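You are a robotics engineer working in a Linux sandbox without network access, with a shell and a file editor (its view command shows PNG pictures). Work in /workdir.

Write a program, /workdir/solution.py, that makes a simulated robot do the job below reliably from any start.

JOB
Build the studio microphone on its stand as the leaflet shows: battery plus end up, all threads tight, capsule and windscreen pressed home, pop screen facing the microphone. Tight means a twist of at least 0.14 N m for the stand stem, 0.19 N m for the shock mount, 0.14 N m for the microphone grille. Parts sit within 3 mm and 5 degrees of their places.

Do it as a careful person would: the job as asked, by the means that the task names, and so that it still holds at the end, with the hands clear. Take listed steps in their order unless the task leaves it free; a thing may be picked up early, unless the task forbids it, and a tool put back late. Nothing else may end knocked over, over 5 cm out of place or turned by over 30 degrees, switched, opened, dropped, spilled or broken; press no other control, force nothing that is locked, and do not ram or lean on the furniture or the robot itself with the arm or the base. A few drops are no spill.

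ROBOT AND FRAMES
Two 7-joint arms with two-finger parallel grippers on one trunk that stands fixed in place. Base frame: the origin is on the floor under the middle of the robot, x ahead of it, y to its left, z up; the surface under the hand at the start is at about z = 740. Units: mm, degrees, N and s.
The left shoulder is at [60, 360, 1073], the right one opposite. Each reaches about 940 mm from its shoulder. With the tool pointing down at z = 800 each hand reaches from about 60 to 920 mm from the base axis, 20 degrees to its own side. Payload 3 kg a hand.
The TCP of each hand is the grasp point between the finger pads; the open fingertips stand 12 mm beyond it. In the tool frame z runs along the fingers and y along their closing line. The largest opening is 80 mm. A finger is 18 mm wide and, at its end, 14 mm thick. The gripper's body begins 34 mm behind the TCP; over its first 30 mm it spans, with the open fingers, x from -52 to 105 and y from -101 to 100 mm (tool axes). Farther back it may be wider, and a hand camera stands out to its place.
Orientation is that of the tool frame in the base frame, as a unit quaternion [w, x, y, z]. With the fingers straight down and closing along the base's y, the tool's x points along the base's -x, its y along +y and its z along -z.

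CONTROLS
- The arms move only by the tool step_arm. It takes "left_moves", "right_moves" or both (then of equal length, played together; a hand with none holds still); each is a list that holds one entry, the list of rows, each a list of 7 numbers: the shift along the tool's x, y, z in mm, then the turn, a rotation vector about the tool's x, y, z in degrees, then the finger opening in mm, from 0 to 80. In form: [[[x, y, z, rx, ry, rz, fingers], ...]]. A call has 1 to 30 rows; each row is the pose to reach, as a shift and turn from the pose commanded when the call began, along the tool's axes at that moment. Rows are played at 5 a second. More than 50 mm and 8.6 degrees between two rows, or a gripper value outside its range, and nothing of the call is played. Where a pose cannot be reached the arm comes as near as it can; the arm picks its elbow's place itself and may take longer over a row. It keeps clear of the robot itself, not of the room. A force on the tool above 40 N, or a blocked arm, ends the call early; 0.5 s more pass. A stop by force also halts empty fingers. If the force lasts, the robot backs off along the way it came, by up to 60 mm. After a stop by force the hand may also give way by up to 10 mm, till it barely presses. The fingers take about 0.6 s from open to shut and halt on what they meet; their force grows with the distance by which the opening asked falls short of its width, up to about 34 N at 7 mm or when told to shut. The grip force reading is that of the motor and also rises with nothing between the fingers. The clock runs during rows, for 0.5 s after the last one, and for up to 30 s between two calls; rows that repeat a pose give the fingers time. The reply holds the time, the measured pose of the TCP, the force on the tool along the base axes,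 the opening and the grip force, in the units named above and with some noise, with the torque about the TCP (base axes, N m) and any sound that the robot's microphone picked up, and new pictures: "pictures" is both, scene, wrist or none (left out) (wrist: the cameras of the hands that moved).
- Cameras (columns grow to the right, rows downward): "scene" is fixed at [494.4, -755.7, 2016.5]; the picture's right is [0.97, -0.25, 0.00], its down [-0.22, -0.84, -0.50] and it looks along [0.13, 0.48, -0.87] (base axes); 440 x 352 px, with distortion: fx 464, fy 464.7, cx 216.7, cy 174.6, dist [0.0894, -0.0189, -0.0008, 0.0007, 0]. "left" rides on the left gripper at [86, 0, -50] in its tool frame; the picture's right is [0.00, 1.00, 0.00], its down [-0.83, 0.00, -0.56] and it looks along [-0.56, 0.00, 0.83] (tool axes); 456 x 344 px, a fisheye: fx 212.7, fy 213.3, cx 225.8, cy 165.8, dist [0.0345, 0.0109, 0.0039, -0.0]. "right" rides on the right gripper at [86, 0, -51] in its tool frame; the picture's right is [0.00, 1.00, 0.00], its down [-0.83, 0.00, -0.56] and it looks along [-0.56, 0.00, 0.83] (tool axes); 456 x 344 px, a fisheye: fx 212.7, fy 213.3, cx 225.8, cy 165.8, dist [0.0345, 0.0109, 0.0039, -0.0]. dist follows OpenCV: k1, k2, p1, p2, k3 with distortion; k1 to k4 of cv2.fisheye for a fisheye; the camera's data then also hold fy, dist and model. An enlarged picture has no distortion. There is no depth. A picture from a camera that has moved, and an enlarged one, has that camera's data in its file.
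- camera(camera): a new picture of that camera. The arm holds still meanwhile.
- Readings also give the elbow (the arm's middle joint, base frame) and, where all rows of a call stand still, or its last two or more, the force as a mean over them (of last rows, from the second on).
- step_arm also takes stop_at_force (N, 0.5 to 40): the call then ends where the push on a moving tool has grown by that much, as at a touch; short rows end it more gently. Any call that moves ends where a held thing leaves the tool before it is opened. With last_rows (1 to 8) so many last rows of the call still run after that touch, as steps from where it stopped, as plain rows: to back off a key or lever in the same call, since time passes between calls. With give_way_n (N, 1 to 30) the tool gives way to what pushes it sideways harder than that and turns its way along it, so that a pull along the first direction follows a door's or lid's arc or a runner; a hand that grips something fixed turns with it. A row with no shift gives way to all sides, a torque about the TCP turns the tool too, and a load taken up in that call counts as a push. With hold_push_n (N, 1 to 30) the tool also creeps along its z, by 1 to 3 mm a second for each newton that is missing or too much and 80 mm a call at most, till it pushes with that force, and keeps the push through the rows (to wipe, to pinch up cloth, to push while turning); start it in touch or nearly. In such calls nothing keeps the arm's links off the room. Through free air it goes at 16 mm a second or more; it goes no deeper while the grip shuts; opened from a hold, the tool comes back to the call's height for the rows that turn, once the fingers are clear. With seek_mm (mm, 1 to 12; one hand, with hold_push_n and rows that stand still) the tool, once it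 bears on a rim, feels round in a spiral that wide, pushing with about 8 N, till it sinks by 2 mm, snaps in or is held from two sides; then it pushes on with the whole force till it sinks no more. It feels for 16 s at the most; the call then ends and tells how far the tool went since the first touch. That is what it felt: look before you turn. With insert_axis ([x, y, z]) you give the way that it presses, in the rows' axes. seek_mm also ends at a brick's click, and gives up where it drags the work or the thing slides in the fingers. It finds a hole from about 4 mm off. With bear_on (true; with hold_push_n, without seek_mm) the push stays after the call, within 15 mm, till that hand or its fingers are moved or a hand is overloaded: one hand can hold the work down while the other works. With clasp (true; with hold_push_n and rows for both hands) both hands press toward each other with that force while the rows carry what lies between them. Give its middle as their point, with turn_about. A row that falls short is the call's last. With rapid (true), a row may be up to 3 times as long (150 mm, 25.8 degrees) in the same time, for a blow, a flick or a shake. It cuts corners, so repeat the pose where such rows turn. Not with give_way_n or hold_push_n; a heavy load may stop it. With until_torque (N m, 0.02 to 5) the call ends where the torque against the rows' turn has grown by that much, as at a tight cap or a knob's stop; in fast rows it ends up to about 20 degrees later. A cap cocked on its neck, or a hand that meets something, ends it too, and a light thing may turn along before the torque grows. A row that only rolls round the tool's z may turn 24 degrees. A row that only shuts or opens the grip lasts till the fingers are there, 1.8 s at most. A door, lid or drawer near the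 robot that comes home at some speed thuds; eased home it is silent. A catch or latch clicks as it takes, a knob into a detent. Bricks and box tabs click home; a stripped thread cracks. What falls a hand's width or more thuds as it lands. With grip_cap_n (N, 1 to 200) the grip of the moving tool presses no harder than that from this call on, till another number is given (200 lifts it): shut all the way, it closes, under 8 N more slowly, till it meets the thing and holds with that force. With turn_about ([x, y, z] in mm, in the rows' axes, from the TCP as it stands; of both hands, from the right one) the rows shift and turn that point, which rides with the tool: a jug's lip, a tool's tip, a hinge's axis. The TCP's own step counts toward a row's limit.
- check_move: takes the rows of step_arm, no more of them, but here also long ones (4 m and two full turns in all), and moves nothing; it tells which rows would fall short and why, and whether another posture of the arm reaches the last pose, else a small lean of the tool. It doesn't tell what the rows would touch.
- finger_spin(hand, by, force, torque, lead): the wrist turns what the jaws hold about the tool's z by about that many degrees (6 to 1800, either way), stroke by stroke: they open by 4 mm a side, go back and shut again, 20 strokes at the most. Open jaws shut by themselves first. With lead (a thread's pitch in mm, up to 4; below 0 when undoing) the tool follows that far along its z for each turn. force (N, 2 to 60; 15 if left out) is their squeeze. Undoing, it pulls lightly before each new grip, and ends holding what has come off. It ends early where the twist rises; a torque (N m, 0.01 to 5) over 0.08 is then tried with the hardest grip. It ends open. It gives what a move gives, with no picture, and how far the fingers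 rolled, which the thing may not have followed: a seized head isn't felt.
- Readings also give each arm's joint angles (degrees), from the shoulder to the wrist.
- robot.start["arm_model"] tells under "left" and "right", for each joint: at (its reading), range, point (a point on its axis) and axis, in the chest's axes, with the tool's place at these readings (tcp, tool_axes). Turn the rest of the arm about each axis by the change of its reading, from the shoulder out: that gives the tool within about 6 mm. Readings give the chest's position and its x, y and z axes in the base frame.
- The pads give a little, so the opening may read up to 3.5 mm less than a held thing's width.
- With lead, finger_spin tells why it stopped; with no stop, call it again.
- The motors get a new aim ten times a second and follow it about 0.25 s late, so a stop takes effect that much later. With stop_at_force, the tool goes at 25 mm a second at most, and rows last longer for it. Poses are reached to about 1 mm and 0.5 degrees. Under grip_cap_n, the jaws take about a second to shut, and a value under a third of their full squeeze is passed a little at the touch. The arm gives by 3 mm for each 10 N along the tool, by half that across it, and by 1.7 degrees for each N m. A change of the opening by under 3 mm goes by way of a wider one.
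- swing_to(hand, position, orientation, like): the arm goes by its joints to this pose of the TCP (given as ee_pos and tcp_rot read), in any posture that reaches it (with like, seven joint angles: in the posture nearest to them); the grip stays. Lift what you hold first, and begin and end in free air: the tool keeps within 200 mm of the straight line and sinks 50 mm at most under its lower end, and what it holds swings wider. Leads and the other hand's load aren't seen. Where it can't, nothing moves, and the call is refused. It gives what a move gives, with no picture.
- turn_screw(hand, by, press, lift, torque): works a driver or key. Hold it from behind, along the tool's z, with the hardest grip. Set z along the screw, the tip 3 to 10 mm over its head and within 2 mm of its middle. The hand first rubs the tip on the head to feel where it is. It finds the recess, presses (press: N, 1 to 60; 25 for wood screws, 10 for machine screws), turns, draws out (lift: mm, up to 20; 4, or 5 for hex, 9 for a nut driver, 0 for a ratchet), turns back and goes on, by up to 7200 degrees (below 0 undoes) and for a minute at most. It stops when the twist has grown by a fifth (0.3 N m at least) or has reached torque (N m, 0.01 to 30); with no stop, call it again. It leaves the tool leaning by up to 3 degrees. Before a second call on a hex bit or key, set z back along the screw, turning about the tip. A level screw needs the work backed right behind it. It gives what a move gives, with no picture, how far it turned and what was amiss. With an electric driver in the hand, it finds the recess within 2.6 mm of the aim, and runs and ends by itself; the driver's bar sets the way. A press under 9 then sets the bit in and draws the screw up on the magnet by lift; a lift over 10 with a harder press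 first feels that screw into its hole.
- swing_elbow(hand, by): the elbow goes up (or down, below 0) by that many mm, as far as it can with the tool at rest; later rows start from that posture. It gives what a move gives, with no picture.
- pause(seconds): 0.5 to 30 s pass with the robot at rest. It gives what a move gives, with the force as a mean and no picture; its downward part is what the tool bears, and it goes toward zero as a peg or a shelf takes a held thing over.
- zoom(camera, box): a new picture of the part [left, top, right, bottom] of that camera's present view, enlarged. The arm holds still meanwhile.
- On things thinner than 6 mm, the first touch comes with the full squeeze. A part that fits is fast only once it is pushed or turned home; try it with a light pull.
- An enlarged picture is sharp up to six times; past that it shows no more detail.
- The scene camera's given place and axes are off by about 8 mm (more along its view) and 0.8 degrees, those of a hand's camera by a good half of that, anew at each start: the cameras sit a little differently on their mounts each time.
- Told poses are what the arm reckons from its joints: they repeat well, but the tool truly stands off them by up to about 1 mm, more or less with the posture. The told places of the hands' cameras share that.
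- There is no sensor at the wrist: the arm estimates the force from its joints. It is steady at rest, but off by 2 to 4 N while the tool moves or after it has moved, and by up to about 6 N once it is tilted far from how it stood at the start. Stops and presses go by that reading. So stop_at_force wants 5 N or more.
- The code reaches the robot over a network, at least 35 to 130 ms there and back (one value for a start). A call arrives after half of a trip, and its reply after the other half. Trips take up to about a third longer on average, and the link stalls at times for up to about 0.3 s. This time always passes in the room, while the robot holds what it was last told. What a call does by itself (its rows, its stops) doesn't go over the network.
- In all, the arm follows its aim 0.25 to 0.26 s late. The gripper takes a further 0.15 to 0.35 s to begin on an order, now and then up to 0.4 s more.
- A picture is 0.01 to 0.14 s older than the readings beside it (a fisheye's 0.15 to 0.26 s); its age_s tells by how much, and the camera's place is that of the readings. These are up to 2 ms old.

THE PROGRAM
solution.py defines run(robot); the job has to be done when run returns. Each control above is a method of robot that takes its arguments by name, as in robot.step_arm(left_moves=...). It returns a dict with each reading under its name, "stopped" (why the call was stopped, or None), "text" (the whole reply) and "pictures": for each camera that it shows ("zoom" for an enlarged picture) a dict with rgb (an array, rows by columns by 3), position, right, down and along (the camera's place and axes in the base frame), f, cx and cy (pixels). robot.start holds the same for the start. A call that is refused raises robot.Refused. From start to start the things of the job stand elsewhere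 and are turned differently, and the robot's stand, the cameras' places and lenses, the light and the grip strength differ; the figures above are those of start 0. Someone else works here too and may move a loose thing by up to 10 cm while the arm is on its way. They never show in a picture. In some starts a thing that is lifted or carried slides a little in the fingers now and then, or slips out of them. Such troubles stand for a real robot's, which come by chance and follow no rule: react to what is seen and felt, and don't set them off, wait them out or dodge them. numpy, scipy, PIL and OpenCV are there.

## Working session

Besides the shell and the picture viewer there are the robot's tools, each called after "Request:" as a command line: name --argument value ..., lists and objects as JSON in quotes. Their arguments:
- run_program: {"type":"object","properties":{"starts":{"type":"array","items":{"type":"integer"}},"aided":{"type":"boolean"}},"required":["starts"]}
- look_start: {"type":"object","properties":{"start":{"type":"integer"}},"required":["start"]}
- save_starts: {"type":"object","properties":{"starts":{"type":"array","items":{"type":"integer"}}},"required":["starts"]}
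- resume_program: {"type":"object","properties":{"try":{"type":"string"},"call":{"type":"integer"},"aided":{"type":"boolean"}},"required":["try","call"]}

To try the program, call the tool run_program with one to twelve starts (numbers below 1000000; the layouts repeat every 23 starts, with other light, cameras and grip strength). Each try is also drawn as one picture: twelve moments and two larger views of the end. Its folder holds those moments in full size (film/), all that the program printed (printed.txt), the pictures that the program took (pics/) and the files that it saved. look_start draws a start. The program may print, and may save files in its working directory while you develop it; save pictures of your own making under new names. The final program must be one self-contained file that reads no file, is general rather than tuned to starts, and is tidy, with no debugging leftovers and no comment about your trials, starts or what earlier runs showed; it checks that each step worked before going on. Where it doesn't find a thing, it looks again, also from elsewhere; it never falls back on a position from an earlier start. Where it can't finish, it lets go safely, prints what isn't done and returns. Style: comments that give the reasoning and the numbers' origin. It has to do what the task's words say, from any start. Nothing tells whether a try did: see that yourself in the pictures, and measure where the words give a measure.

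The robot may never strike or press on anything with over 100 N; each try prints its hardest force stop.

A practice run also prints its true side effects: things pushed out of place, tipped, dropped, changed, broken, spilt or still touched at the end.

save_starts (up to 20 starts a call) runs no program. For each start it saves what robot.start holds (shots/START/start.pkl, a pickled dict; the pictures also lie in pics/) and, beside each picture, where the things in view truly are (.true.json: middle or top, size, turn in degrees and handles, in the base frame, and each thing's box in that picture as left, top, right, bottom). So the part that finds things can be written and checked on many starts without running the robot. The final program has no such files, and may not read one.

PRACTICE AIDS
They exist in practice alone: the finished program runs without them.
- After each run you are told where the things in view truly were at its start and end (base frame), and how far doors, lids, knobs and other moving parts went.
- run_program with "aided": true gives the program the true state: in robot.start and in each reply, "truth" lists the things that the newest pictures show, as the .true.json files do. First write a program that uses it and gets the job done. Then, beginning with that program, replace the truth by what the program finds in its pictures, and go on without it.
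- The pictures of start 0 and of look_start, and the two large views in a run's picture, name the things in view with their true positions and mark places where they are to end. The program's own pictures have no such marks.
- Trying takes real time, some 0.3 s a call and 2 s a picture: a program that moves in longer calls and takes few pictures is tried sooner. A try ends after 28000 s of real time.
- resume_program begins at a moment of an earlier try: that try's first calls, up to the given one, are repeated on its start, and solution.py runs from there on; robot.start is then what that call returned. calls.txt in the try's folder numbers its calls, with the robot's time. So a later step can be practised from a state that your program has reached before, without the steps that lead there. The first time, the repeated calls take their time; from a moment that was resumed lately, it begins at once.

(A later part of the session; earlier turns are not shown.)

```bash
cd /workdir && cat src/a_core.py src/b_vision.py
```

```text
"""Builds the studio microphone on its stand, in the leaflet's order.

Every part is known by its shape. It is found, and later measured, by laying the edges of that
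shape over enlarged pictures from the hands' cameras. One hand carries a part to its place while
the other one watches from the side. Units: mm, degrees, N, N m.
"""
import contextlib
import functools
import itertools
from collections import namedtuple

import cv2
import numpy as np
from scipy.spatial import cKDTree
from scipy.spatial.distance import cdist
from scipy.spatial.transform import Rotation

TABLE = 740.0                       # height of the table top, from the task
UP = np.array([0.0, 0.0, 1.0])


class Setback(Exception):
    """Something did not go as planned: look again, then try again."""


def rot(vector):
    """Rotation matrix of a rotation vector in degrees."""
    return cv2.Rodrigues(np.radians(np.asarray(vector, float)))[0]


def rotvec(matrix):
    return Rotation.from_matrix(matrix).as_rotvec(degrees=True)


def length(v):
    return np.linalg.norm(v, axis=-1)


def dot(u, v):
    return (u * v).sum(-1)


def unit(v):
    return v / np.maximum(length(v)[..., None], 1e-9)


def bearing(v):
    return np.degrees(np.arctan2(v[..., 1], v[..., 0]))


def wrap(angle, period=360.0):
    return (angle + period / 2) % period - period / 2


def level(yaw):
    """The level unit vector with this bearing."""
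    return np.array([np.cos(np.radians(yaw)), np.sin(np.radians(yaw)), 0 * yaw]).T


def grid(*lines):
    """All combinations of the values, one per row."""
    return np.stack(np.meshgrid(*lines), -1).reshape(-1, len(lines)).astype(float)


def thin(points, most):
    return points[::len(points) // most + 1]


# ---------------------------------------------------------------- shapes

class Lathe:
    """A turned shape, given by its outline as (radius, height) corners.

    Each corner is a circle that shows as an edge, except those listed in `smooth`.
    """
    rim_only = False

    def __init__(self, outline, at=(0, 0, 0), axes=np.eye(3), smooth=()):
        self.outline = np.array(outline, float)
        self.at, self.axes, self.smooth = np.array(at, float), axes, smooth

    def edges(self, eye):
        """Points and tangents of the circles, and of the flanks as seen from the eye."""
        eye = (eye - self.at) @ self.axes
        facing = np.arctan2(eye[1], eye[0])
        points, tangents = [], []
        for i, (r, z) in enumerate(self.outline):
            if r > 0 and i not in self.smooth:
                a = facing + np.linspace(0, 2 * np.pi, int(16 + 2.5 * r), endpoint=False)
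                points.append(np.c_[r * np.cos(a), r * np.sin(a), z + 0 * a])
                tangents.append(np.c_[-np.sin(a), np.cos(a), 0 * a])
        for (r0, z0), (r1, z1) in zip(self.outline[:-1], self.outline[1:]):
            if z1 - z0 < 1.5:
                continue
            # The line of sight grazes a cone where cos(angle) = radius at eye level / range.
            graze = (r0 + (r1 - r0) / (z1 - z0) * (eye[2] - z0)) / (length(eye[:2]) + 1e-6)
            if abs(graze) < 1:
                n = int((z1 - z0) / 1.5)
                for a in facing + np.arccos(graze) * np.array([-1, 1]):
                    out = np.array([np.cos(a), np.sin(a), 0])
                    foot, run = out * r0 + z0 * UP, out * (r1 - r0) + (z1 - z0) * UP
                    points.append(foot + run * (np.arange(n)[:, None] + 0.5) / n)
                    tangents.append(np.tile(unit(run), (n, 1)))
        return np.vstack(points) @ self.axes.T + self.at, np.vstack(tangents) @ self.axes.T

    def distance(self, points):
        """Distance to the surface, below zero inside."""
        q = (points - self.at) @ self.axes
        r, z = np.hypot(q[..., 0], q[..., 1]), q[..., 2]
        nearest, inside = np.full(r.shape, 1e3), np.zeros(r.shape, bool)
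        for (r0, z0), (r1, z1) in zip(self.outline, np.roll(self.outline, -1, 0)):
            dr, dz = r1 - r0, z1 - z0
            if r0 == r1 == 0 or dr == dz == 0:
                continue
            t = np.clip(((r - r0) * dr + (z - z0) * dz) / (dr * dr + dz * dz), 0, 1)
            nearest = np.minimum(nearest, np.hypot(r - r0 - t * dr, z - z0 - t * dz))
            if dz:
                inside ^= ((z0 > z) != (z1 > z)) & (r < r0 + (z - z0) * dr / dz)
        return np.where(inside, -nearest, nearest)

    def skin(self):
        """Points about 4 mm apart all over the surface."""
        rings = []
        for p, q in zip(self.outline, np.roll(self.outline, -1, 0)):
            for r, z in np.linspace(p, q, int(length(q - p) / 4) + 1, endpoint=False):
                a = np.linspace(0, 2 * np.pi, int(1.6 * r) + 1, endpoint=False)
                rings.append(np.c_[r * np.cos(a), r * np.sin(a), z + 0 * a])
        return np.vstack(rings) @ self.axes.T + self.at


class Block:
    """A box between two corners. With `corner`, its upright edges are rounded that much,
    and only its rim against the table is looked for."""

    def __init__(self, low, high, corner=0.0):
        low, high = np.minimum(low, high), np.maximum(low, high)
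        self.at, self.half = (low + high) / 2, (high - low) / 2
        self.corner, self.rim_only = corner, corner > 0

    def edges(self, eye):
        points, tangents = [], []
        for i in range(2 if self.corner else 3):
            j, k = (i + 1) % 3, (i + 2) % 3
            n = int(min(1.4 * self.half[i], 40))
            for u, v in itertools.product({-self.half[j], self.half[j]},
                                          {-self.half[k], self.half[k]}):
                line = np.zeros((n, 3))
                line[:, i] = np.linspace(-0.9, 0.9, n) * (self.half[i] - self.corner)
                line[:, j], line[:, k] = u, v
                points.append(line)
                tangents.append(np.tile(np.eye(3)[i], (n, 1)))
        return np.vstack(points) + self.at, np.vstack(tangents)

    def distance(self, points):
        q = np.abs(points - self.at) - self.half
        x, y, z = q[..., 0] + self.corner, q[..., 1] + self.corner, q[..., 2]
        flat = (np.hypot(np.maximum(x, 0), np.maximum(y, 0))
                + np.minimum(np.maximum(x, y), 0) - self.corner)
        return np.where((flat > 0) & (z > 0), np.hypot(flat, z), np.maximum(flat, z))

    def skin(self, spacing=6):
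        points = grid(*(np.linspace(-h, h, int(2 * h / spacing) + 2) for h in self.half)) + self.at
        return points[np.abs(self.distance(points)) < 2]


def square(half, z0, z1, x=0.0, y=0.0):
    return Block((x - half, y - half, z0), (x + half, y + half, z1))


class Thing:
    """Shapes that move as one. `pos` is the middle of its foot, `axes` its orientation.

    It looks the same when turned by `period` about its axis (0: by any angle). `tint` is its
    colour against the table's, as logarithms of brightness, red over blue, green over both.
    """
    leans = (0,)        # the angles from upright at which it rests on the table and looks different
    SIGHT_STEPS = np.array([0.6, 1, 1.6, 2.5, 4, 6, 9, 12, 16, 20, 25, 30, 36, 43, 50, 60, 75])

    def __init__(self, name, shapes, period=0, tint=None):
        self.name, self.shapes, self.period, self.tint = name, shapes, period, tint
        self.pos, self.axes = None, np.eye(3)
        self.last_seen = None           # where its middle was before it got lost
        self.own_skin = np.vstack([shape.skin() for shape in shapes])
        self.height = self.own_skin[:, 2].max()
        self.radius = length(self.own_skin[:, :2]).max()
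        self.size = length(self.own_skin - self.height / 2 * UP).max()

    def put(self, pos, axes=None):
        self.pos = np.array(pos, float)
        self.axes = self.axes if axes is None else axes

    def lose(self):
        if self.pos is not None:
            self.last_seen, self.pos = self.middle, None

    def point(self, height):
        return self.pos + height * self.axes[:, 2]

    @property
    def middle(self):
        return self.point(self.height / 2)

    @property
    def yaw(self):
        return bearing(self.axes[:, 1]) - 90

    @property
    def lean(self):
        return np.degrees(np.arccos(np.clip(self.axes[2, 2], -1, 1)))

    @property
    def propped(self):
        return np.abs(self.lean - np.array(self.leans)).min() > 3

    def skin(self):
        return self.own_skin @ self.axes.T + self.pos

    def own_distance(self, points):
        return np.min([shape.distance(points) for shape in self.shapes], axis=0)

    def distance(self, points):
        return self.own_distance((points - self.pos) @ self.axes)

    def hides(self, points, eye):
        """Which of the points this thing hides from the eye, or comes within 0.7 mm of hiding."""
        way = unit(eye - points)
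        along = ((self.middle - points) * way).sum(1)
        near = length(points + along[:, None] * way - self.middle) < self.size + 1
        hidden = np.zeros(len(points), bool)
        if near.any():
            steps = along[near, None] + np.arange(-self.size, self.size, 3.0)
            steps = np.clip(steps, 2.5, length(eye - points[near])[:, None] - 40)
            samples = points[near, None] + way[near, None] * steps[..., None]
            hidden[near] = (self.distance(samples) < 0.7).any(1)
        return hidden

    def edges(self, eye):
        """The edges that face the eye: points, tangents, and whether they are part of the
        silhouette, which shows even where the thing itself is all black."""
        eye = (eye - self.pos) @ self.axes
        found = []
        for shape in self.shapes:
            points, tangents = shape.edges(eye)
            sight = unit(eye - points)[:, None] * self.SIGHT_STEPS[:, None]
            clear = (self.own_distance(points[:, None] + sight) > -0.03).all(1)
            points, tangents, behind = points[clear], tangents[clear], (points[:, None] - sight)[clear]
            rim = (self.own_distance(behind) > -0.03).all(1)
            found.append(np.c_[points, tangents, rim][rim | (not shape.rim_only)])
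        found = np.vstack(found)
        return found[:, :3] @ self.axes.T + self.pos, found[:, 3:6] @ self.axes.T, found[:, 6]

    def rest(self, lean):
        """How it touches the table with its axis this far from upright: its pos from the spot
        under its middle, and its axes."""
        axes = rot([0, lean, 0])
        return np.array([-axes[0, 2] * self.height / 2, 0, -(self.own_skin @ axes[2]).min()]), axes


# ---------------------------------------------------------------- the kit
# All sizes were measured by fitting these shapes to close pictures from several sides.

STUD, SOCKET = (-25, 0), (50, 0)            # on the base, for the stem and the post
HOLDER, PEG = (6, 37.6, 9), (63.5, 7.5, 31)     # on the parts stand: feet of post and pop screen
LEAFLET_LEAN = 30

# Where the pads may take a part: its width there, the stretch of its axis with that width, TCP
# heights to try, the closing line's angle from the part's y, and how far the TCP stays back.
Grip = namedtuple("Grip", "width band heights phase back", defaults=(0, 0))
# The twist that the job asks for; the pitch; the TCP's height over the part's foot while
# turning; a squeeze with which the pads slip at some 0.3 N m.
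Thread = namedtuple("Thread", "twist pitch height squeeze")


class Part(Thing):
    """A part and its place: on `mate`, over the mate's point `at`.

    Heights of its foot over the mate's: `mouth` where it first meets the stand, `stop` where it
    comes to rest when pushed on, `seat` where it ends. It may be let go up to `slide` above its
    stop where the fingers can't follow it further. `squeeze` is the grip that it takes.
    """

    def __init__(self, name, shapes, tint, mate, mouth, seat, grips, period=0, at=(0, 0),
                 stop=None, slide=0, squeeze=40, thread=None, snaps=False, leans=(0, 90, 180)):
        super().__init__(name, shapes, period, tint)
        self.mate, self.at, self.mouth, self.seat, self.stop = mate, at, mouth, seat, stop or seat
        self.grips, self.slide, self.squeeze = grips, slide, squeeze
        self.thread, self.snaps, self.leans = thread, snaps, leans
        self.fallen = False             # whether it may have come to rest any way up

    def place(self, height):
        """Its pos and axes on the mate, at this height."""
        return self.mate.pos + self.mate.axes @ [*self.at, height], self.mate.axes

    @property
    def level(self):
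        """How high its foot is over the mate's."""
        return self.pos[2] - self.mate.pos[2]

    @property
    def skew(self):
        """By how much it is turned from the nearest way that it may face."""
        return wrap(self.yaw - self.mate.yaw, self.period) if self.period else 0.0

    def is_on(self):
        """Whether it is down on its mate, well within the job's 3 mm and 5 degrees."""
        return (length((self.pos - self.place(0)[0])[:2]) < 3 and abs(self.skew) < 3.5
                and self.seat - 3 < self.level < self.stop + 2.5)


def make_kit():
    """The base, the parts stand, the leaflet, and the parts in the leaflet's order."""
    base = Thing("base", period=360, tint=(-0.8, 0, 0), shapes=[
        Block((-84.6, -59.7, 0), (84.6, 59.7, 14.8), corner=32),
        Lathe([(0, 16), (16, 16), (14, 20), (4.9, 20), (4.9, 30), (4, 31.8), (0, 31.8)],
              at=(*STUD, 0), smooth=(4,)),
        square(8.4, 16, 40, *SOCKET), square(6.5, 40, 40, *SOCKET)])
    stand = Thing("parts stand", period=360, tint=(-0.1, 0.3, 0.04), shapes=[
        Block((-79.5, -67, 0.5), (79.5, 67, 8.3), corner=1),
        Lathe([(15.5, 9), (19, 9), (19, 29.5), (15.5, 29.5)], at=(-56, 38, 0)),
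        Lathe([(7.7, 9), (11.2, 9), (11.2, 23), (7.7, 23)], at=(-57, -44, 0)),
        Lathe([(7.7, 9), (11.2, 9), (11.2, 17), (7.7, 17)], at=(3.5, -43, 0)),
        square(8.6, 9, 33, *HOLDER[:2]), square(5, 9, 49, *PEG[:2])])
    leaflet = Thing("leaflet", [Block((0, -210, 0), (0, 210, 303))])
    stem = Part(
        "stem", [Lathe([(0, 0), (11, 0), (11, 14), (11, 38.6), (9.8, 39.7), (4.9, 39.7),
                        (4.9, 48.5), (4, 49), (4, 50.6), (0, 50.6)], smooth=(3, 6, 7))],
        tint=(-0.3, 0, 0), mate=base, at=STUD, mouth=31.8, stop=25, seat=20,
        grips=[Grip(22, (0, 38), (30,))], thread=Thread(0.14, 1.5, 30, 28))
    mount = Part(
        "shock mount",
        [Lathe([(0, 0), (12, 0), (12, 12), (19, 12), (19, 49.8), (16.7, 49.8), (15.4, 48.4),
                (15.4, 17), (0, 17)], smooth=(2, 3, 7)),
         Lathe([(24.9, 16), (28.9, 16), (28.9, 20.4), (24.9, 20.4)]),
         Lathe([(24.9, 42), (28.9, 42), (28.9, 46.5), (24.9, 46.5)])],
        tint=(-1.4, 0, -0.03), mate=stem, mouth=50.6, stop=44.7, seat=39.7,
        grips=[Grip(57.8, (39, 49), (44,)), Grip(57.8, (13, 23), ())],
        thread=Thread(0.19, 1.5, 46, 12), leans=(0, 43, 90, 180))
    body = Part(
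        "body", [Lathe([(0, 0), (14.9, 0.5), (14.9, 96.9), (11.9, 96.9), (11.9, 114), (11.2, 115),
                        (8.5, 115), (7.5, 113.8), (7.5, 55), (0, 55)], smooth=(8,))],
< truncated lines 341-462 >
... :3] / (means[..., 3:] + 1e-6) - self.hand.table_tint - tint
        allowed = [0.45, 0.16, 0.09] + np.array([0, 0.25, 0.15]) * length(tint[1:])
        return np.exp(-0.5 * ((miss / allowed) ** 2).sum(-1)) * (means[..., 3] > 0.4)

    def gradients(self):
        """The picture's gradients by their doubled angle, so that it doesn't matter which side is
        darker. They saturate at a few grey levels: a faint outline counts like a strong one."""
        gx, gy = (cv2.Sobel(self.image, -1, *d) / 8 for d in ((1, 0), (0, 1)))
        power = (gx * gx + gy * gy).sum(2)
        field = np.dstack([(gx * gx - gy * gy).sum(2), 2 * (gx * gy).sum(2)])
        return field / (power + 6 + 3 * np.median(power))[..., None]

    @functools.lru_cache(32)
    def field(self, blur):
        return cv2.GaussianBlur(self.gradients, (0, 0), blur)

    def edge_strength(self, pixels, across, blur):
        """How well the picture has edges at these pixels that lie square to `across`: -1 to 1."""
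        field = sample(self.field(1.3 ** max(-2, round(np.log(blur + 1e-3) / np.log(1.3)))), pixels)
        nx, ny = across[..., 0], across[..., 1]
        return field[..., 0] * (nx * nx - ny * ny) + field[..., 1] * 2 * nx * ny

    def normals(self, points, tangents):
        pixels = self.pixels(points)
        along = unit(self.pixels(points + 0.1 * tangents) - pixels)
        return pixels, along[..., ::-1] * [-1, 1]

    def nearest_edges(self, pixels, across, reach):
        """For each pixel: how far along `across` the best edge lies, and its worth, 0 to 1."""
        steps = np.arange(-reach - 1, reach + 1.1, 0.5)
        line = pixels[:, None] + across[:, None] * steps[:, None]
        aside = 1.5 * across[:, None, ::-1] * [-1, 1]
        profile = sum(sample(self.image, line + k * aside, cv2.INTER_CUBIC) for k in (-1, 0, 1)) / 3
        slope, steps = length(profile[:, 2:] - profile[:, :-2]), steps[2:-2]
        left, middle, right = slope[:, :-2], slope[:, 1:-1], slope[:, 2:]
        merit = middle * np.exp(-(steps / reach) ** 2) * ((middle > left) & (middle >= right))
        best = np.arange(len(pixels)), merit.argmax(1)
        left, middle, right = left[best], middle[best], right[best]
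        bend = np.minimum(left + right - 2 * middle, -1e-6)
        offset = steps[best[1]] + 0.25 * np.clip((left - right) / bend, -1, 1)
        return offset, np.where(merit[best] > 0, middle ** 2 / (middle ** 2 + 40), 0)

    def visible_edges(self, things, others):
        """The things' edges that are in the picture and behind nothing else: points, tangents,
        and how surely they show."""
        found = []
        for thing in things:
            points, tangents, rim = thing.edges(self.eye)
            keep = self.shows(points)
            for other in [*others, *self.grippers]:
                if other is not thing and other.pos is not None and keep.any():
                    keep[keep] = ~other.hides(points[keep], self.eye)
            found.append(np.c_[points, tangents, 0.3 + 0.7 * rim][keep])
        found = np.vstack(found)
        return found[:, :3], found[:, 3:6], found[:, 6]


class Slack:
    """How far things that move as one may be from where they are thought to be: standard
    deviations of a shift along, and a turn about, three axes through a pivot."""

    def __init__(self, things, shift, turn=(0, 0, 0), axes=np.eye(3), pivot=None):
        self.things, self.axes = things, axes
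        self.sigma = np.maximum(np.array([*shift, *turn], float), 1e-3)
        self.pivot = things[0].pos.copy() if pivot is None else pivot
        self.poses = [(thing.pos.copy(), thing.axes.copy()) for thing in things]
        self.change = np.zeros(6)

    def motion(self, changes):
        """The rigid motions of these changes, as turns and offsets."""
        turns = Rotation.from_rotvec(changes[..., 3:] @ self.axes.T, degrees=True).as_matrix()
        return turns, self.pivot + changes[..., :3] @ self.axes.T - turns @ self.pivot

    def apply(self, change):
        self.change = change
        turn, offset = self.motion(change)
        for thing, (pos, axes) in zip(self.things, self.poses):
            thing.put(turn @ pos + offset, turn @ axes)

    def undo(self):
        self.apply(np.zeros(6))


def sweep(views, slack, others):
    """Tries a grid of poses over 2.5 deviations, then finer ones round the best, and moves the
    things to where most of their edges lie on edges of the pictures."""
    slack.undo()
    edges = [view.visible_edges(slack.things, others) for view in views]
    # A turn counts by how far it moves the farthest point.
    local = (np.vstack([thing.skin() for thing in slack.things]) - slack.pivot) @ slack.axes
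    lever = [np.radians(np.hypot(local[:, i - 1], local[:, i - 2]).max()) for i in range(3)]
    mm_per_unit = np.array([1, 1, 1, *lever])
    span, step = 2.5 * slack.sigma * mm_per_unit, 0.4
    while True:
        while np.prod(2 * (span // step) + 1) > 4000:
            step *= 1.1
        lines = [np.arange(-(s // step), s // step + 1) * step for s in span]
        changes = slack.change + grid(*lines) / mm_per_unit
        turns, offsets = slack.motion(changes)
        turns, score = turns.swapaxes(1, 2), np.full(len(changes), 1e-3)
        for view, (points, tangents, sure) in zip(views, edges):
            if len(points):
                pixels, across = view.normals(thin(points, 150) @ turns + offsets[:, None],
                                              thin(tangents, 150) @ turns)
                blur = 0.5 * step * view.scale(points.mean(0))
                score += view.edge_strength(pixels, across, blur) @ thin(sure, 150)
        slack.apply(changes[np.argmax(score * np.exp(-0.02 * ((changes / slack.sigma) ** 2).sum(1)))])
        if step < 0.6:
            return
        span, step = np.minimum(span, 1.1 * step), step / 2.5


def settle(views, slacks, others, view_slack=None, calibrate=None, reaches=(1.2, 0.7, 0.4, 0.3)):
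    """Least-squares fit of things' edges to the pictures' edges, searched ever more narrowly
    (`reaches`, in mm). `view_slack` lets each view shift, since the arms' reckoning is off by
    up to 1 mm; `calibrate` is a hand whose camera's mounting is fitted as well.

    Returns, for each slack, its support: the share of visible edges that the pictures bear out.
    """
    view_slack = view_slack or [0.0] * len(views)
    # The task gives the mounting's error as some 4 mm and 0.5 degrees.
    sigma = np.concatenate([s.sigma for s in slacks] + [[max(v, 1e-3)] * 3 for v in view_slack]
                           + [[4, 4, 4, 0.5, 0.5, 0.5]])
    origin = np.concatenate([np.zeros(6 * len(slacks)), *(v.shift for v in views), np.zeros(6)])
    origin, first_view = origin * (not calibrate), 6 * len(slacks)
    for reach in reaches:
        rows, misses, worths, shares = [], [], [], []
        for (i, slack), (j, view) in itertools.product(enumerate(slacks), enumerate(views)):
            points, tangents, sure = view.visible_edges(slack.things, others)
            if not len(points):
                continue
            pixels, across = view.normals(points, tangents)
            scale = view.scale(points.mean(0))
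            miss, worth = view.nearest_edges(pixels, across, max(2.0, round(reach * scale)))
            # How each miss changes as its point moves, and so with each unknown.
            g = np.stack([((view.pixels(points + 0.01 * e) - pixels) * across).sum(1) / 0.01
                          for e in np.eye(3)], 1)
            row = np.zeros((len(points), len(sigma)))
            pivot = slack.pivot + slack.axes @ slack.change[:3]
            row[:, 6 * i:6 * i + 6] = np.c_[g @ slack.axes,
                                            np.radians(np.cross(points - pivot, g)) @ slack.axes]
            row[:, first_view + 3 * j:first_view + 3 * j + 3] = -g
            if view.hand is calibrate:
                row[:, -6:] = -np.c_[g @ view.axes,
                                     np.radians(np.cross(points - view.eye, g)) @ view.axes]
            # Misses are counted in units of their expected size: half a pixel of blur, and
            # 0.1 mm for the facets that the round parts really have.
            noise = np.hypot(0.5, 0.1 * scale)
            rows.append(row / noise)
            misses.append(miss / noise)
            worths.append(worth)
            shares.append(np.outer(sure, np.arange(len(slacks)) == i))
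        if not rows:
            return np.zeros(len(slacks))
        rows, misses, worths, shares = map(np.concatenate, (rows, misses, worths, shares))
        state = np.concatenate([s.change for s in slacks] + [v.shift for v in views]
                               + [calibrate.mount if calibrate else np.zeros(6)])
        step = np.zeros(len(sigma))
        for width in np.geomspace(max(1.5, 5 * reach), 1.5, 5):
            # Neighbouring points err alike, so eight of them count as one.
            weight = worths / (1 + ((misses - rows @ step) / width) ** 2) ** 2 / 8
            step = np.linalg.solve(rows.T @ (rows * weight[:, None]) + np.diag(sigma ** -2.0),
                                   rows.T @ (weight * misses) - (state - origin) / sigma ** 2)
        state += step
        for i, slack in enumerate(slacks):
            slack.apply(state[6 * i:6 * i + 6])
        for j, view in enumerate(views):
            view.shift = state[first_view + 3 * j:first_view + 3 * j + 3]
        if calibrate:
            calibrate.mount = state[-6:]
    borne_out = np.minimum(1, 2 * worths) * (np.abs(misses - rows @ step) < 2)
    return borne_out @ shares / np.maximum(shares.sum(0), 15)


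def register(view, things, others, doubt=3.0):
    """Shifts a view so that it agrees with where the things are known to be."""
    slack = Slack(things, (doubt, doubt, doubt / 2))
    sweep([view], slack, others)
    view.shift = view.shift - slack.change[:3]
    slack.undo()


def resting_slack(thing, shift, turn):
    """The slack of a thing at rest. One that is propped up may tip about its lowest point."""
    if not 3 < thing.lean < 177:
        return Slack([thing], (shift, shift, 0.4), (0, 0, turn if thing.period else 0))
    frame, skin, pivot = rot(thing.yaw * UP), thing.skin(), thing.middle
    if not thing.propped:
        return Slack([thing], (shift, shift, 0.4), (0, 0.6, turn), frame, pivot)
    lowest = skin[skin[:, 2] < skin[:, 2].min() + 1].mean(0)
    return Slack([thing], (shift, shift, 1), (0, 3.5, turn), frame, lowest)


def greener_at_foot(view, battery):
    """The battery's ends differ little in outline, but the wrapper is white at the plus end."""
    axis, sight = battery.axes[:, 2], view.eye - battery.middle
    flank = battery.radius * unit(sight - sight @ axis * axis)
    ends = np.array([[battery.point(end + k) + flank for k in range(8)] for end in (4, 39)])
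    foot, top = sample(view.tints, view.pixels(ends))[..., 2].mean(1)
    return foot - top


def confirm(views, thing, others, shift=2.0, turn=2.0):
    """Fits a resting thing near where it is thought to be, in the three views that have it
    nearest their middle. Returns the support, lessened where the colour is wrong."""
    views = sorted((view for view in views if view.shows(thing.middle)),
                   key=lambda view: length(view.pixels(thing.middle) - view.centre))[:3]
    if not views:
        return 0.0
    slack = resting_slack(thing, shift, turn)
    sweep(views[:1], slack, others)
    for view in views[1:]:
        register(view, [thing], others, 1.5)
    support, = settle(views, [slack], others, [0.0] + [1.0] * (len(views) - 1))
    colour = max(view.tint_match(thin(thing.skin(), 60), thing.tint) for view in views)
    if thing.name == "battery" and sum(greener_at_foot(view, thing) for view in views) < 0:
        support /= 2
    for view in views:
        view.shift = np.zeros(3)
    return support * min(1.0, 0.5 + colour)


def search(views, thing, others, spots, lean, overlap=0.05):
    """Tries the thing on all spots and in all directions, resting at this lean: first by its
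    colour, then by its outline. A share `overlap` of it may be inside other things.
    Returns the likeliest pose as (support, pos, axes)."""
    offset, tipped = thing.rest(lean)
    turn = 7.5 if thing.size > 60 else 12
    seen = [view.shows(spots + (offset + tipped[:, 2] * thing.height / 2) * UP) for view in views]

    # The outline hardly changes within a tile of 90 mm, or within some 10 degrees of view.
    @functools.cache
    def outline(direction):
        thing.put(np.zeros(3), np.eye(3))
        return [thin(a, 90) for a in thing.edges(400 * unit(np.array(direction) + 1e-3))[:2]]

    tiles, found = (spots[:, :2] // 90) @ [1000, 1], []
    for yaw in np.arange(0, 360 if lean % 180 else thing.period or 1, turn):
        axes, feet = rot(yaw * UP) @ tipped, spots + rot(yaw * UP) @ offset
        colour = np.zeros((len(views), len(spots)))
        for view, shown, match in zip(views, seen, colour):
            match[shown] = view.tint_match(feet[shown, None] + thin(thing.own_skin, 24) @ axes.T,
                                           thing.tint)
        likely = colour.max(0) > 0.4
        for tile in np.unique(tiles[likely]):
            these = likely & (tiles == tile)
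            middle, score = feet[these].mean(0), np.zeros((len(views) + 1, these.sum()))
            for i in np.flatnonzero(colour[:, these].max(1) > 0.2):
                view = views[i]
                direction = tuple(np.round(6 * unit((view.eye - middle) @ axes)))
                points, tangents = (a @ axes.T for a in outline(direction))
                strength = view.edge_strength(view.pixels(points + feet[these, None]),
                                              view.normals(points + middle, tangents)[1],
                                              max(1.5, thing.size / 30) * view.scale(middle))
                score[i] = strength.mean(1) * colour[i, these] ** 0.3
            score = np.sort(score, 0)[-2:].sum(0)
            found.append((score.max(), feet[these][score.argmax()], axes))
    found.sort(key=lambda f: -f[0])
    fits = [(0.0, None, np.eye(3))]
    for score, pos, axes in found[:8]:
        if score < 0.6 * found[0][0] and max(fit[0] for fit in fits) > 0.6:
            break
        thing.put(pos, axes)
        support = confirm(views, thing, others, max(2.0, thing.size / 25), turn / 3)
        # Two things can't be in the same place, and one that is propped up touches another.
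        gaps = np.min([np.full(len(thing.own_skin), 99)] + [
            other.distance(thing.skin()) for other in others
            if other is not thing and other.pos is not None], axis=0)
        if (gaps < -2.5).mean() < overlap and (gaps.min() < 5 or not thing.propped):
            fits.append((support, thing.pos, thing.axes))
    thing.pos = None
    return max(fits, key=lambda f: f[0])
```

```bash
cd /workdir && sed -n 335,405p src/a_core.py; sed -n 1,62p src/b_vision.py
```

```text
        tint=(-1.4, 0, -0.03), mate=stem, mouth=50.6, stop=44.7, seat=39.7,
        grips=[Grip(57.8, (39, 49), (44,)), Grip(57.8, (13, 23), ())],
        thread=Thread(0.19, 1.5, 46, 12), leans=(0, 43, 90, 180))
    body = Part(
        "body", [Lathe([(0, 0), (14.9, 0.5), (14.9, 96.9), (11.9, 96.9), (11.9, 114), (11.2, 115),
                        (8.5, 115), (7.5, 113.8), (7.5, 55), (0, 55)], smooth=(8,))],
        tint=(-0.7, 0, 0), mate=mount, mouth=49.8, seat=17.6,
        grips=[Grip(29.8, (0, 96), (88, 70))])
    cube = Part(
        "name cube", [square(25, 0, 30), Lathe([(15.6, 30)])], period=90,
        tint=(-0.5, -0.6, 0.27), mate=body, mouth=115, seat=32.2, slide=26,
        grips=[Grip(50, (0, 30), (30, 22, 15))], leans=(0, 90))
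    # The cap with the nub, the plus end, is the top; the wrapper's white band starts at 36.
    battery = Part(
        "battery", [Lathe([(0, 0), (7.1, 0.5), (7.1, 36.2), (7.1, 48.9), (2.4, 48.9), (2.4, 50.3),
                           (0, 50.3)], smooth=(4,))],
        tint=(-0.6, 0, 0.17), mate=body, mouth=115, seat=55.7, slide=32,
        grips=[Grip(14.2, (0, 49), (49, 44))])
    ring = Part(
        "ring", [Lathe([(12.4, 0), (16.95, 0.4), (16.95, 8.5), (16.4, 9), (13.4, 9), (12.4, 8)],
                       smooth=(2,))],
        tint=(-0.4, 0.75, -0.04), mate=body, mouth=115, seat=97.4, squeeze=12,
        grips=[Grip(33.9, (0, 9), (13.5, 16))], leans=(0, 90))
    capsule = Part(
        "capsule", [Lathe([(0, 0), (7.1, 0), (7.1, 8), (11.6, 8), (11.6, 28), (10, 32), (0, 32)],
                          smooth=(2, 4))],
        tint=(-0.55, 0.65, 0.17), mate=body, mouth=115, seat=107.1, snaps=True,
        grips=[Grip(23.2, (8, 28), (24,))])
    grille = Part(
        "grille", [Lathe([(0, 0), (16.6, 0), (16.6, 10), (21.05, 14.5), (21.05, 42), (17.9, 48.3),
                          (10, 49.6), (0, 50)], smooth=(2, 6))],
        tint=(-0.5, 0, 0), mate=body, mouth=139.1, stop=110.7, seat=107.3,
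        grips=[Grip(42.1, (15, 42), (40, 34))], thread=Thread(0.14, 1.0, 42, 17))
    windscreen = Part(
        "windscreen", [Lathe([(0, 0), (28.4, 0.5), (28.4, 37.3), (26.6, 45), (20, 50.5),
                              (10, 53.5), (0, 54)], smooth=(3, 4, 5))],
        tint=(-0.7, 1.0, -0.48), mate=grille, mouth=50, seat=13.7, squeeze=15, snaps=True,
        grips=[Grip(56.8, (0, 38), (38, 32))])
    post = Part(
        "post", [square(4.95, 0, 139.5)], period=90,
        tint=(-0.9, 0.08, 0), mate=base, at=SOCKET, mouth=40, seat=16,
        grips=[Grip(9.9, (0, 139), (120, 95))], leans=(90,))
    # The disc's normal is the screen's x. It is taken by the rim, or by the sleeve if it lies flat.
    screen = Part(
        "pop screen",
        [square(8.35, 0, 26.5),
         Lathe([(0, -1), (34.8, -1), (34.8, -3.8), (39.7, -3.8), (39.7, 3.8), (34.8, 3.8),
                (34.8, 1), (0, 1)], at=(0, 0, 65.5), axes=rot([0, 90, 0]), smooth=(1, 6))],
        period=180, tint=(-1.0, 0, 0), mate=post, mouth=139.5, seat=122,
        grips=[Grip(7.6, None, (65.5,), phase=90, back=35), Grip(7.6, None, (101,), phase=90),
               Grip(16.7, (0, 26), (9,))], leans=(0, 93))
    return base, stand, leaflet, [stem, mount, body, cube, battery, ring, capsule, grille,
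                                  windscreen, post, screen]


@functools.cache
def gripper_shapes(opening):
    """The hand in its tool frame, fingers last: sizes from the task, and from pictures of it."""
    shapes = [Block((-22, -104, -110), (22, 104, -34)),     # body
              Block((-46, -46, -210), (46, 46, -95)),       # wrist
              Block((-33, -90, -150), (33, 90, -75)),       # flange and handle
              Block((-53, -18, -80), (-22, 18, -43)),       # block at the back
              Block((68, -15, -80), (106, 15, -36)),        # camera
              Block((22, -8, -98), (75, 8, -60))]           # its stalk
    for side in (-1, 1):
        inner = side * opening / 2
        shapes += [Block((-9, inner, -7), (9, inner + side * 14.5, 12)),
                   Block((-10.5, inner + side * 8, -34), (10.5, inner + side * 26, -7))]
    return shapes


# ---------------------------------------------------------------- measuring in pictures

def sample(image, pixels, how=cv2.INTER_LINEAR):
    """The image's values at an array of pixels; zero outside."""
    flat = pixels.reshape(-1, 2).astype(np.float32)
    rows = np.resize(flat, (len(flat) // 1024 + 1, 1024, 2))
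    values = cv2.remap(image, rows, None, how).reshape(rows.size // 2, -1)
    return values[:len(flat)].reshape(*pixels.shape[:-1], image.shape[2])


class View:
    """An enlarged picture of a hand's camera, with that camera's corrected place."""

    def __init__(self, picture, hand, grippers):
        self.hand, self.grippers, self.rgb = hand, grippers, picture["rgb"]
        self.f, self.centre = picture["f"], np.array([picture["cx"], picture["cy"]])
        # The picture's own place may be some 2 mm off the TCP's, always the same way in the room.
        # What counts here is where things are for the fingers.
        self.told_eye = hand.pos + hand.axes @ CAMERA_AT
        self.told_axes = np.array([picture[k] for k in ("right", "down", "along")]).T
        self.shift = np.zeros(3)        # by how much this arm's reckoning is off here
        self.image = cv2.GaussianBlur(self.rgb.astype(np.float32), (0, 0), 0.8)
        # Three channels of tint, and a fourth that is 1. All are 0 on the hand's own fingers.
        self.tints = cv2.transform(np.log(self.image + 8), np.array(
            [[1 / 3, 1 / 3, 1 / 3, 0], [1, 0, -1, 0], [-0.5, 1, -0.5, 0], [0, 0, 0, 1]]))
        for finger in grippers[0].shapes[6:]:
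            corners = self.pixels(finger.skin(40) @ grippers[0].axes.T + grippers[0].pos)
            cv2.fillConvexPoly(self.tints, cv2.convexHull(corners.astype(np.int32)), (0, 0, 0, 0))

    @property
    def eye(self):
        return self.told_eye + self.told_axes @ self.hand.mount[:3] + self.shift

    @property
    def axes(self):
        return self.told_axes @ rot(self.hand.mount[3:])

    def pixels(self, points):
        q = (points - self.eye) @ self.axes
        return q[..., :2] / np.maximum(q[..., 2:], 1.0) * self.f + self.centre

    def inside(self, pixels):
        return ((pixels > 4) & (pixels < np.array(self.rgb.shape[1::-1]) - 5)).all(-1)

    def shows(self, points):
        return self.inside(self.pixels(points))

    def scale(self, point):
        """Pixels per mm at this point."""
        return self.f / max((point - self.eye) @ self.axes[:, 2], 1.0)

    def tint_match(self, points, tint):
        """How well the mean colour over each set of points fits the tint: 0 to 1.

        Brightness counts little, since it changes with shadow and shine."""
        means = sample(self.tints, self.pixels(points)).mean(-2)
        miss = means[..., :3] / (means[..., 3:] + 1e-6) - self.hand.table_tint - tint
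        allowed = [0.45, 0.16, 0.09] + np.array([0, 0.25, 0.15]) * length(tint[1:])
        return np.exp(-0.5 * ((miss / allowed) ** 2).sum(-1)) * (means[..., 3] > 0.4)

    def gradients(self):
```

```bash
cd /workdir && cat src/c_hand.py
```

```text
# ---------------------------------------------------------------- the hands

CAMERA_AT = np.array([86.0, 0.0, -50.0])    # in the tool frame, from the task
CAMERA_PITCH = 56.0                         # it looks this far below level with the tool upright
# From the robot's arm model: the links, the way from the TCP back to the wrist's last bend,
# and that bend's offset from the tool's axis.
UPPER_ARM, FOREARM, TOOL_LENGTH, WRIST_OFFSET = 326.6, 392.8, 207.0, 88.0


def attitude(yaw, tilt):
    """Tool axes with the closing line level: the camera looks along the bearing `yaw`, and the
    fingers lean that way by `tilt` from straight down (below 0 they lean back at the camera)."""
    return rot(yaw * UP) @ rot([0, -tilt, 0]) * [-1, 1, -1]


def backed(pose, back, up=0.0):
    """The pose drawn back along the fingers, and raised."""
    return pose + [*(up * UP - back * attitude(*pose[3:])[:, 2]), 0, 0]


class Hand:
    """One arm. A pose is five numbers: the TCP's x, y, z, then yaw and tilt."""

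    def __init__(self, robot, side):
        self.robot, self.side = robot, side
        self.outward = 1 if side == "left" else -1
        self.shoulder = np.add(robot.start["chest position"],
                               robot.start["arm_model"][side]["point"][0])
        self.mount = np.zeros(6)        # correction of the camera's told place and axes
        self.table_tint = self.held = self.other = self.rest_joints = None
        self.troubles = []              # poses that it failed to get to
        self.snapped = False            # whether a part was heard to snap home
        self.read(robot.start)
        self.grip = min(self.width, 80.0)
        start = robot.start["pictures"][side]
        self.lens = start["f"], np.array([start["cx"], start["cy"]]), start["dist"][0]
        self.picture_size = np.array(start["rgb"].shape[1::-1])
        self.camera_axes = self.axes.T @ np.array([start[k] for k in ("right", "down", "along")]).T

    def pose_of(self, pos, axes):
        """The pose with these axes, or many at once. Its yaw is the one within the range of the
        last joint, which goes 209 degrees inward from the arm's own direction and 119 outward."""
        yaw, middle = bearing(axes[..., 1]) - 90, bearing(pos - self.shoulder) - 45 * self.outward
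        tilt = np.degrees(np.arctan2(dot(axes[..., 2], level(yaw)), -axes[..., 2, 2]))
        return np.array([*pos.T, middle + wrap(yaw - middle), tilt]).T

    def posture(self, poses):
        """The arm with its elbow up at each of these poses: how awkward that is (inf: out of
        reach), where its wrist and elbow are, and how far the wrist is bent."""
        tcp, yaw, tilt = poses[:, :3], poses[:, 3], np.radians(poses[:, 4:])
        x = -np.cos(tilt) * level(yaw) - np.sin(tilt) * UP
        z = np.sin(tilt) * level(yaw) - np.cos(tilt) * UP
        flange, elbow = tcp - TOOL_LENGTH * z, self.shoulder + 200 * UP
        for _ in range(3):
            offset = unit(elbow - flange - dot(elbow - flange, z)[:, None] * z)
            wrist = flange + WRIST_OFFSET * offset
            span, way = length(wrist - self.shoulder), unit(wrist - self.shoulder)
            along = np.minimum((span ** 2 + UPPER_ARM ** 2 - FOREARM ** 2) / (2 * span), UPPER_ARM)
            elbow = (self.shoulder + along[:, None] * way
                     + np.sqrt(UPPER_ARM ** 2 - along ** 2)[:, None] * unit(UP - way[:, 2:] * way))
        bend = np.degrees(np.arctan2(dot(elbow - wrist, offset), dot(wrist - elbow, z)))
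        turn = (yaw - bearing(tcp - self.shoulder)) * self.outward
        roll = np.degrees(np.arctan2(dot(np.cross(x, offset), z), dot(x, offset))) * self.outward
        roll = turn + wrap(roll - turn)
        cost = (np.abs(poses[:, 4]) / 2 + np.abs(roll) / 10
                + np.maximum(span - 705, 0) + np.maximum(30 - bend, 0))
        cost[(span > UPPER_ARM + FOREARM - 2) | (np.abs(roll + 45) > 152) | (bend < 0)] = np.inf
        return cost, wrist, elbow, bend

    def balls(self, pose):
        """Balls that cover the wrist and the forearm, each as x, y, z and radius."""
        _, (wrist,), (elbow,), (bend,) = self.posture(pose[None])
        z = attitude(*pose[3:])[:, 2]
        flange = pose[:3] - TOOL_LENGTH * z
        offset = unit(wrist - flange)
        side, balls = np.cross(offset, z), [(*(pose[:3] - back * z), 52) for back in (165, 245)]
        # The forearm bulges out beside the wrist, on the right with either arm. The robot
        # avoids a straight wrist by rolling it to either side.
        for way, bulge in ((offset, side), (side, -offset), (-side, offset))[:3 if bend < 25 else 1]:
            wrist = flange + WRIST_OFFSET * way
            arm = elbow - wrist
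            balls += [(*wrist, 60), (*(wrist + 80 * bulge), 52), (*(wrist + 80 * bulge + arm / 4), 38),
                      *((*(wrist + share * arm), 65) for share in (0.5, 0.75, 1))]
        return np.array(balls)

    def read(self, reply):
        self.reply = reply
        self.pos = np.array(reply[self.side + "_ee_pos"], float)
        self.axes = Rotation.from_quat(np.roll(reply[self.side + "_tcp_rot"], -1)).as_matrix()
        self.pose = self.pose_of(self.pos, self.axes)
        self.width = reply[self.side + "_width"]
        self.joints = reply[self.side + "_joint angles"]
        self.twist = reply[self.side + "_torque"][2]
        if self.held:
            self.held.put(self.pos + self.axes @ self.held_at, self.axes @ self.held_axes)

    def hold(self, thing):
        """From now on the thing rides with the tool, as it stands now."""
        self.held = thing
        self.held_at = (thing.pos - self.pos) @ self.axes
        self.held_axes = self.axes.T @ thing.axes

    def call(self, control, **arguments):
        reply = getattr(self.robot, control)(**arguments)
        for hand in (self, self.other):
            hand.read(reply)
        self.snapped |= "snap" in reply["text"]
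        if self.held and self.width < self.held_width - 4:
            lost, self.held = self.held, None
            lost.lose()
            lost.fallen = True
            raise Setback(f"the {lost.name} slipped out of the fingers")
        return reply

    def step(self, rows, **options):
        """Plays rows of shifts and turns with the present grip. Returns why it was stopped."""
        rows = [[float(v) for v in (*row, self.grip)] for row in rows]
        return self.call("step_arm", **{self.side + "_moves": [rows]}, **options)["stopped"]

    def rows(self, poses):
        return [(*(pose[:3] - self.pos) @ self.axes, *rotvec(self.axes.T @ attitude(*pose[3:])))
                for pose in poses]

    def move(self, *poses, step=35.0, rest=0, **options):
        """Goes in straight lines through the poses, `step` mm a row, and rests some rows.
        Returns why it was stopped."""
        path = [self.pose]
        for pose in poses:
            way = pose - path[-1]
            count = max(length(way[:3]) / step, length(way[3:]) / 7.5)
            path += list(np.linspace(path[-1], pose, int(count) + 2)[1:])
        path = path[1:] + path[-1:] * rest
        for first in range(0, len(path), 30):
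            stopped = self.step(self.rows(path[first:first + 30]), **options)
            if stopped:
                return stopped
        return None

    def go(self, *poses, within=1.5, **options):
        """A move through free air, which has to arrive."""
        for path in (poses, poses[-1:]):
            stopped = self.move(*path, rest=1, **options)
            if stopped:
                self.troubles.append(poses[-1])
                raise Setback(f"the {self.side} hand was stopped: {stopped}")
            if length((self.pose - poses[-1]) * [1, 1, 1, 0.7, 0.7]) < within:
                return
        if length(self.pose - poses[-1]) > 2 * within:
            self.troubles.append(poses[-1])
            raise Setback(f"the {self.side} hand falls short of its goal")

    def slide_in(self, pose, way):
        """Brings the open fingers round something, going the last `way` along them, gently."""
        self.go(backed(pose, way), within=6)
        if self.move(pose, step=5, rest=1, stop_at_force=10):
            self.troubles.append(pose)
            raise Setback(f"the {self.side} hand met something")
        if length(self.pose - pose) > 1:
            self.go(pose)

    def roll_to(self, yaw, step, pitch=0.0, **options):
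        """Turns the upright hand about its own axis, following a thread of this pitch.
        Returns why it was stopped."""
        angle = self.pose[3] - yaw
        angles = np.linspace(0, angle, int(abs(angle) / step) + 2)[1:]
        return self.step([(0, 0, a * pitch / 360, 0, 0, a) for a in angles], **options)

    def straighten(self):
        """At the rest pose: takes the elbow back to where it first was there. It drifts aside
        in strongly tilted moves, and `posture` would no longer hold."""
        self.rest_joints = self.rest_joints or self.joints
        if np.abs(np.subtract(self.joints, self.rest_joints)).max() > 10:
            self.call("swing_to", hand=self.side, position=self.reply[self.side + "_ee_pos"],
                      orientation=self.reply[self.side + "_tcp_rot"], like=self.rest_joints)

    def fingers(self, opening, **options):
        self.grip = float(np.clip(opening, 0, 80))
        self.step([np.zeros(6)], **options)

    def close(self, width, squeeze):
        """Shuts the fingers on something this wide; the pads give by up to 3.5 mm."""
        self.fingers(0, grip_cap_n=squeeze)
        self.held_width = self.width
        if not width - 4.5 < self.width < width + 3:
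            raise Setback(f"the fingers shut to {self.width} mm, not {width}")

    def gripper(self):
        thing = Thing("gripper", gripper_shapes(round(self.width)))
        thing.put(self.pos, self.axes)
        return thing

    def zoom(self, point, radius):
        """An enlarged picture of what lies within `radius` of the point."""
        f, centre, k1 = self.lens
        q = ((point - self.pos) @ self.axes - CAMERA_AT) @ self.camera_axes
        angle = np.arctan2(length(q[:2]), q[2])
        middle = centre + f * angle * (1 + k1 * angle ** 2) * unit(q[:2])
        # Six times is all the detail that there is; past 130 pixels the corners stretch badly.
        half = np.clip(f * np.arctan(radius / length(q)), self.picture_size[0] / 12, 130)
        middle = np.clip(middle, half, self.picture_size - half)
        box = [float(v) for v in (*(middle - half), *(middle + half))]
        picture = self.robot.zoom(camera=self.side, box=box)["pictures"]["zoom"]
        return View(picture, self, [self.gripper(), self.other.gripper()])
```

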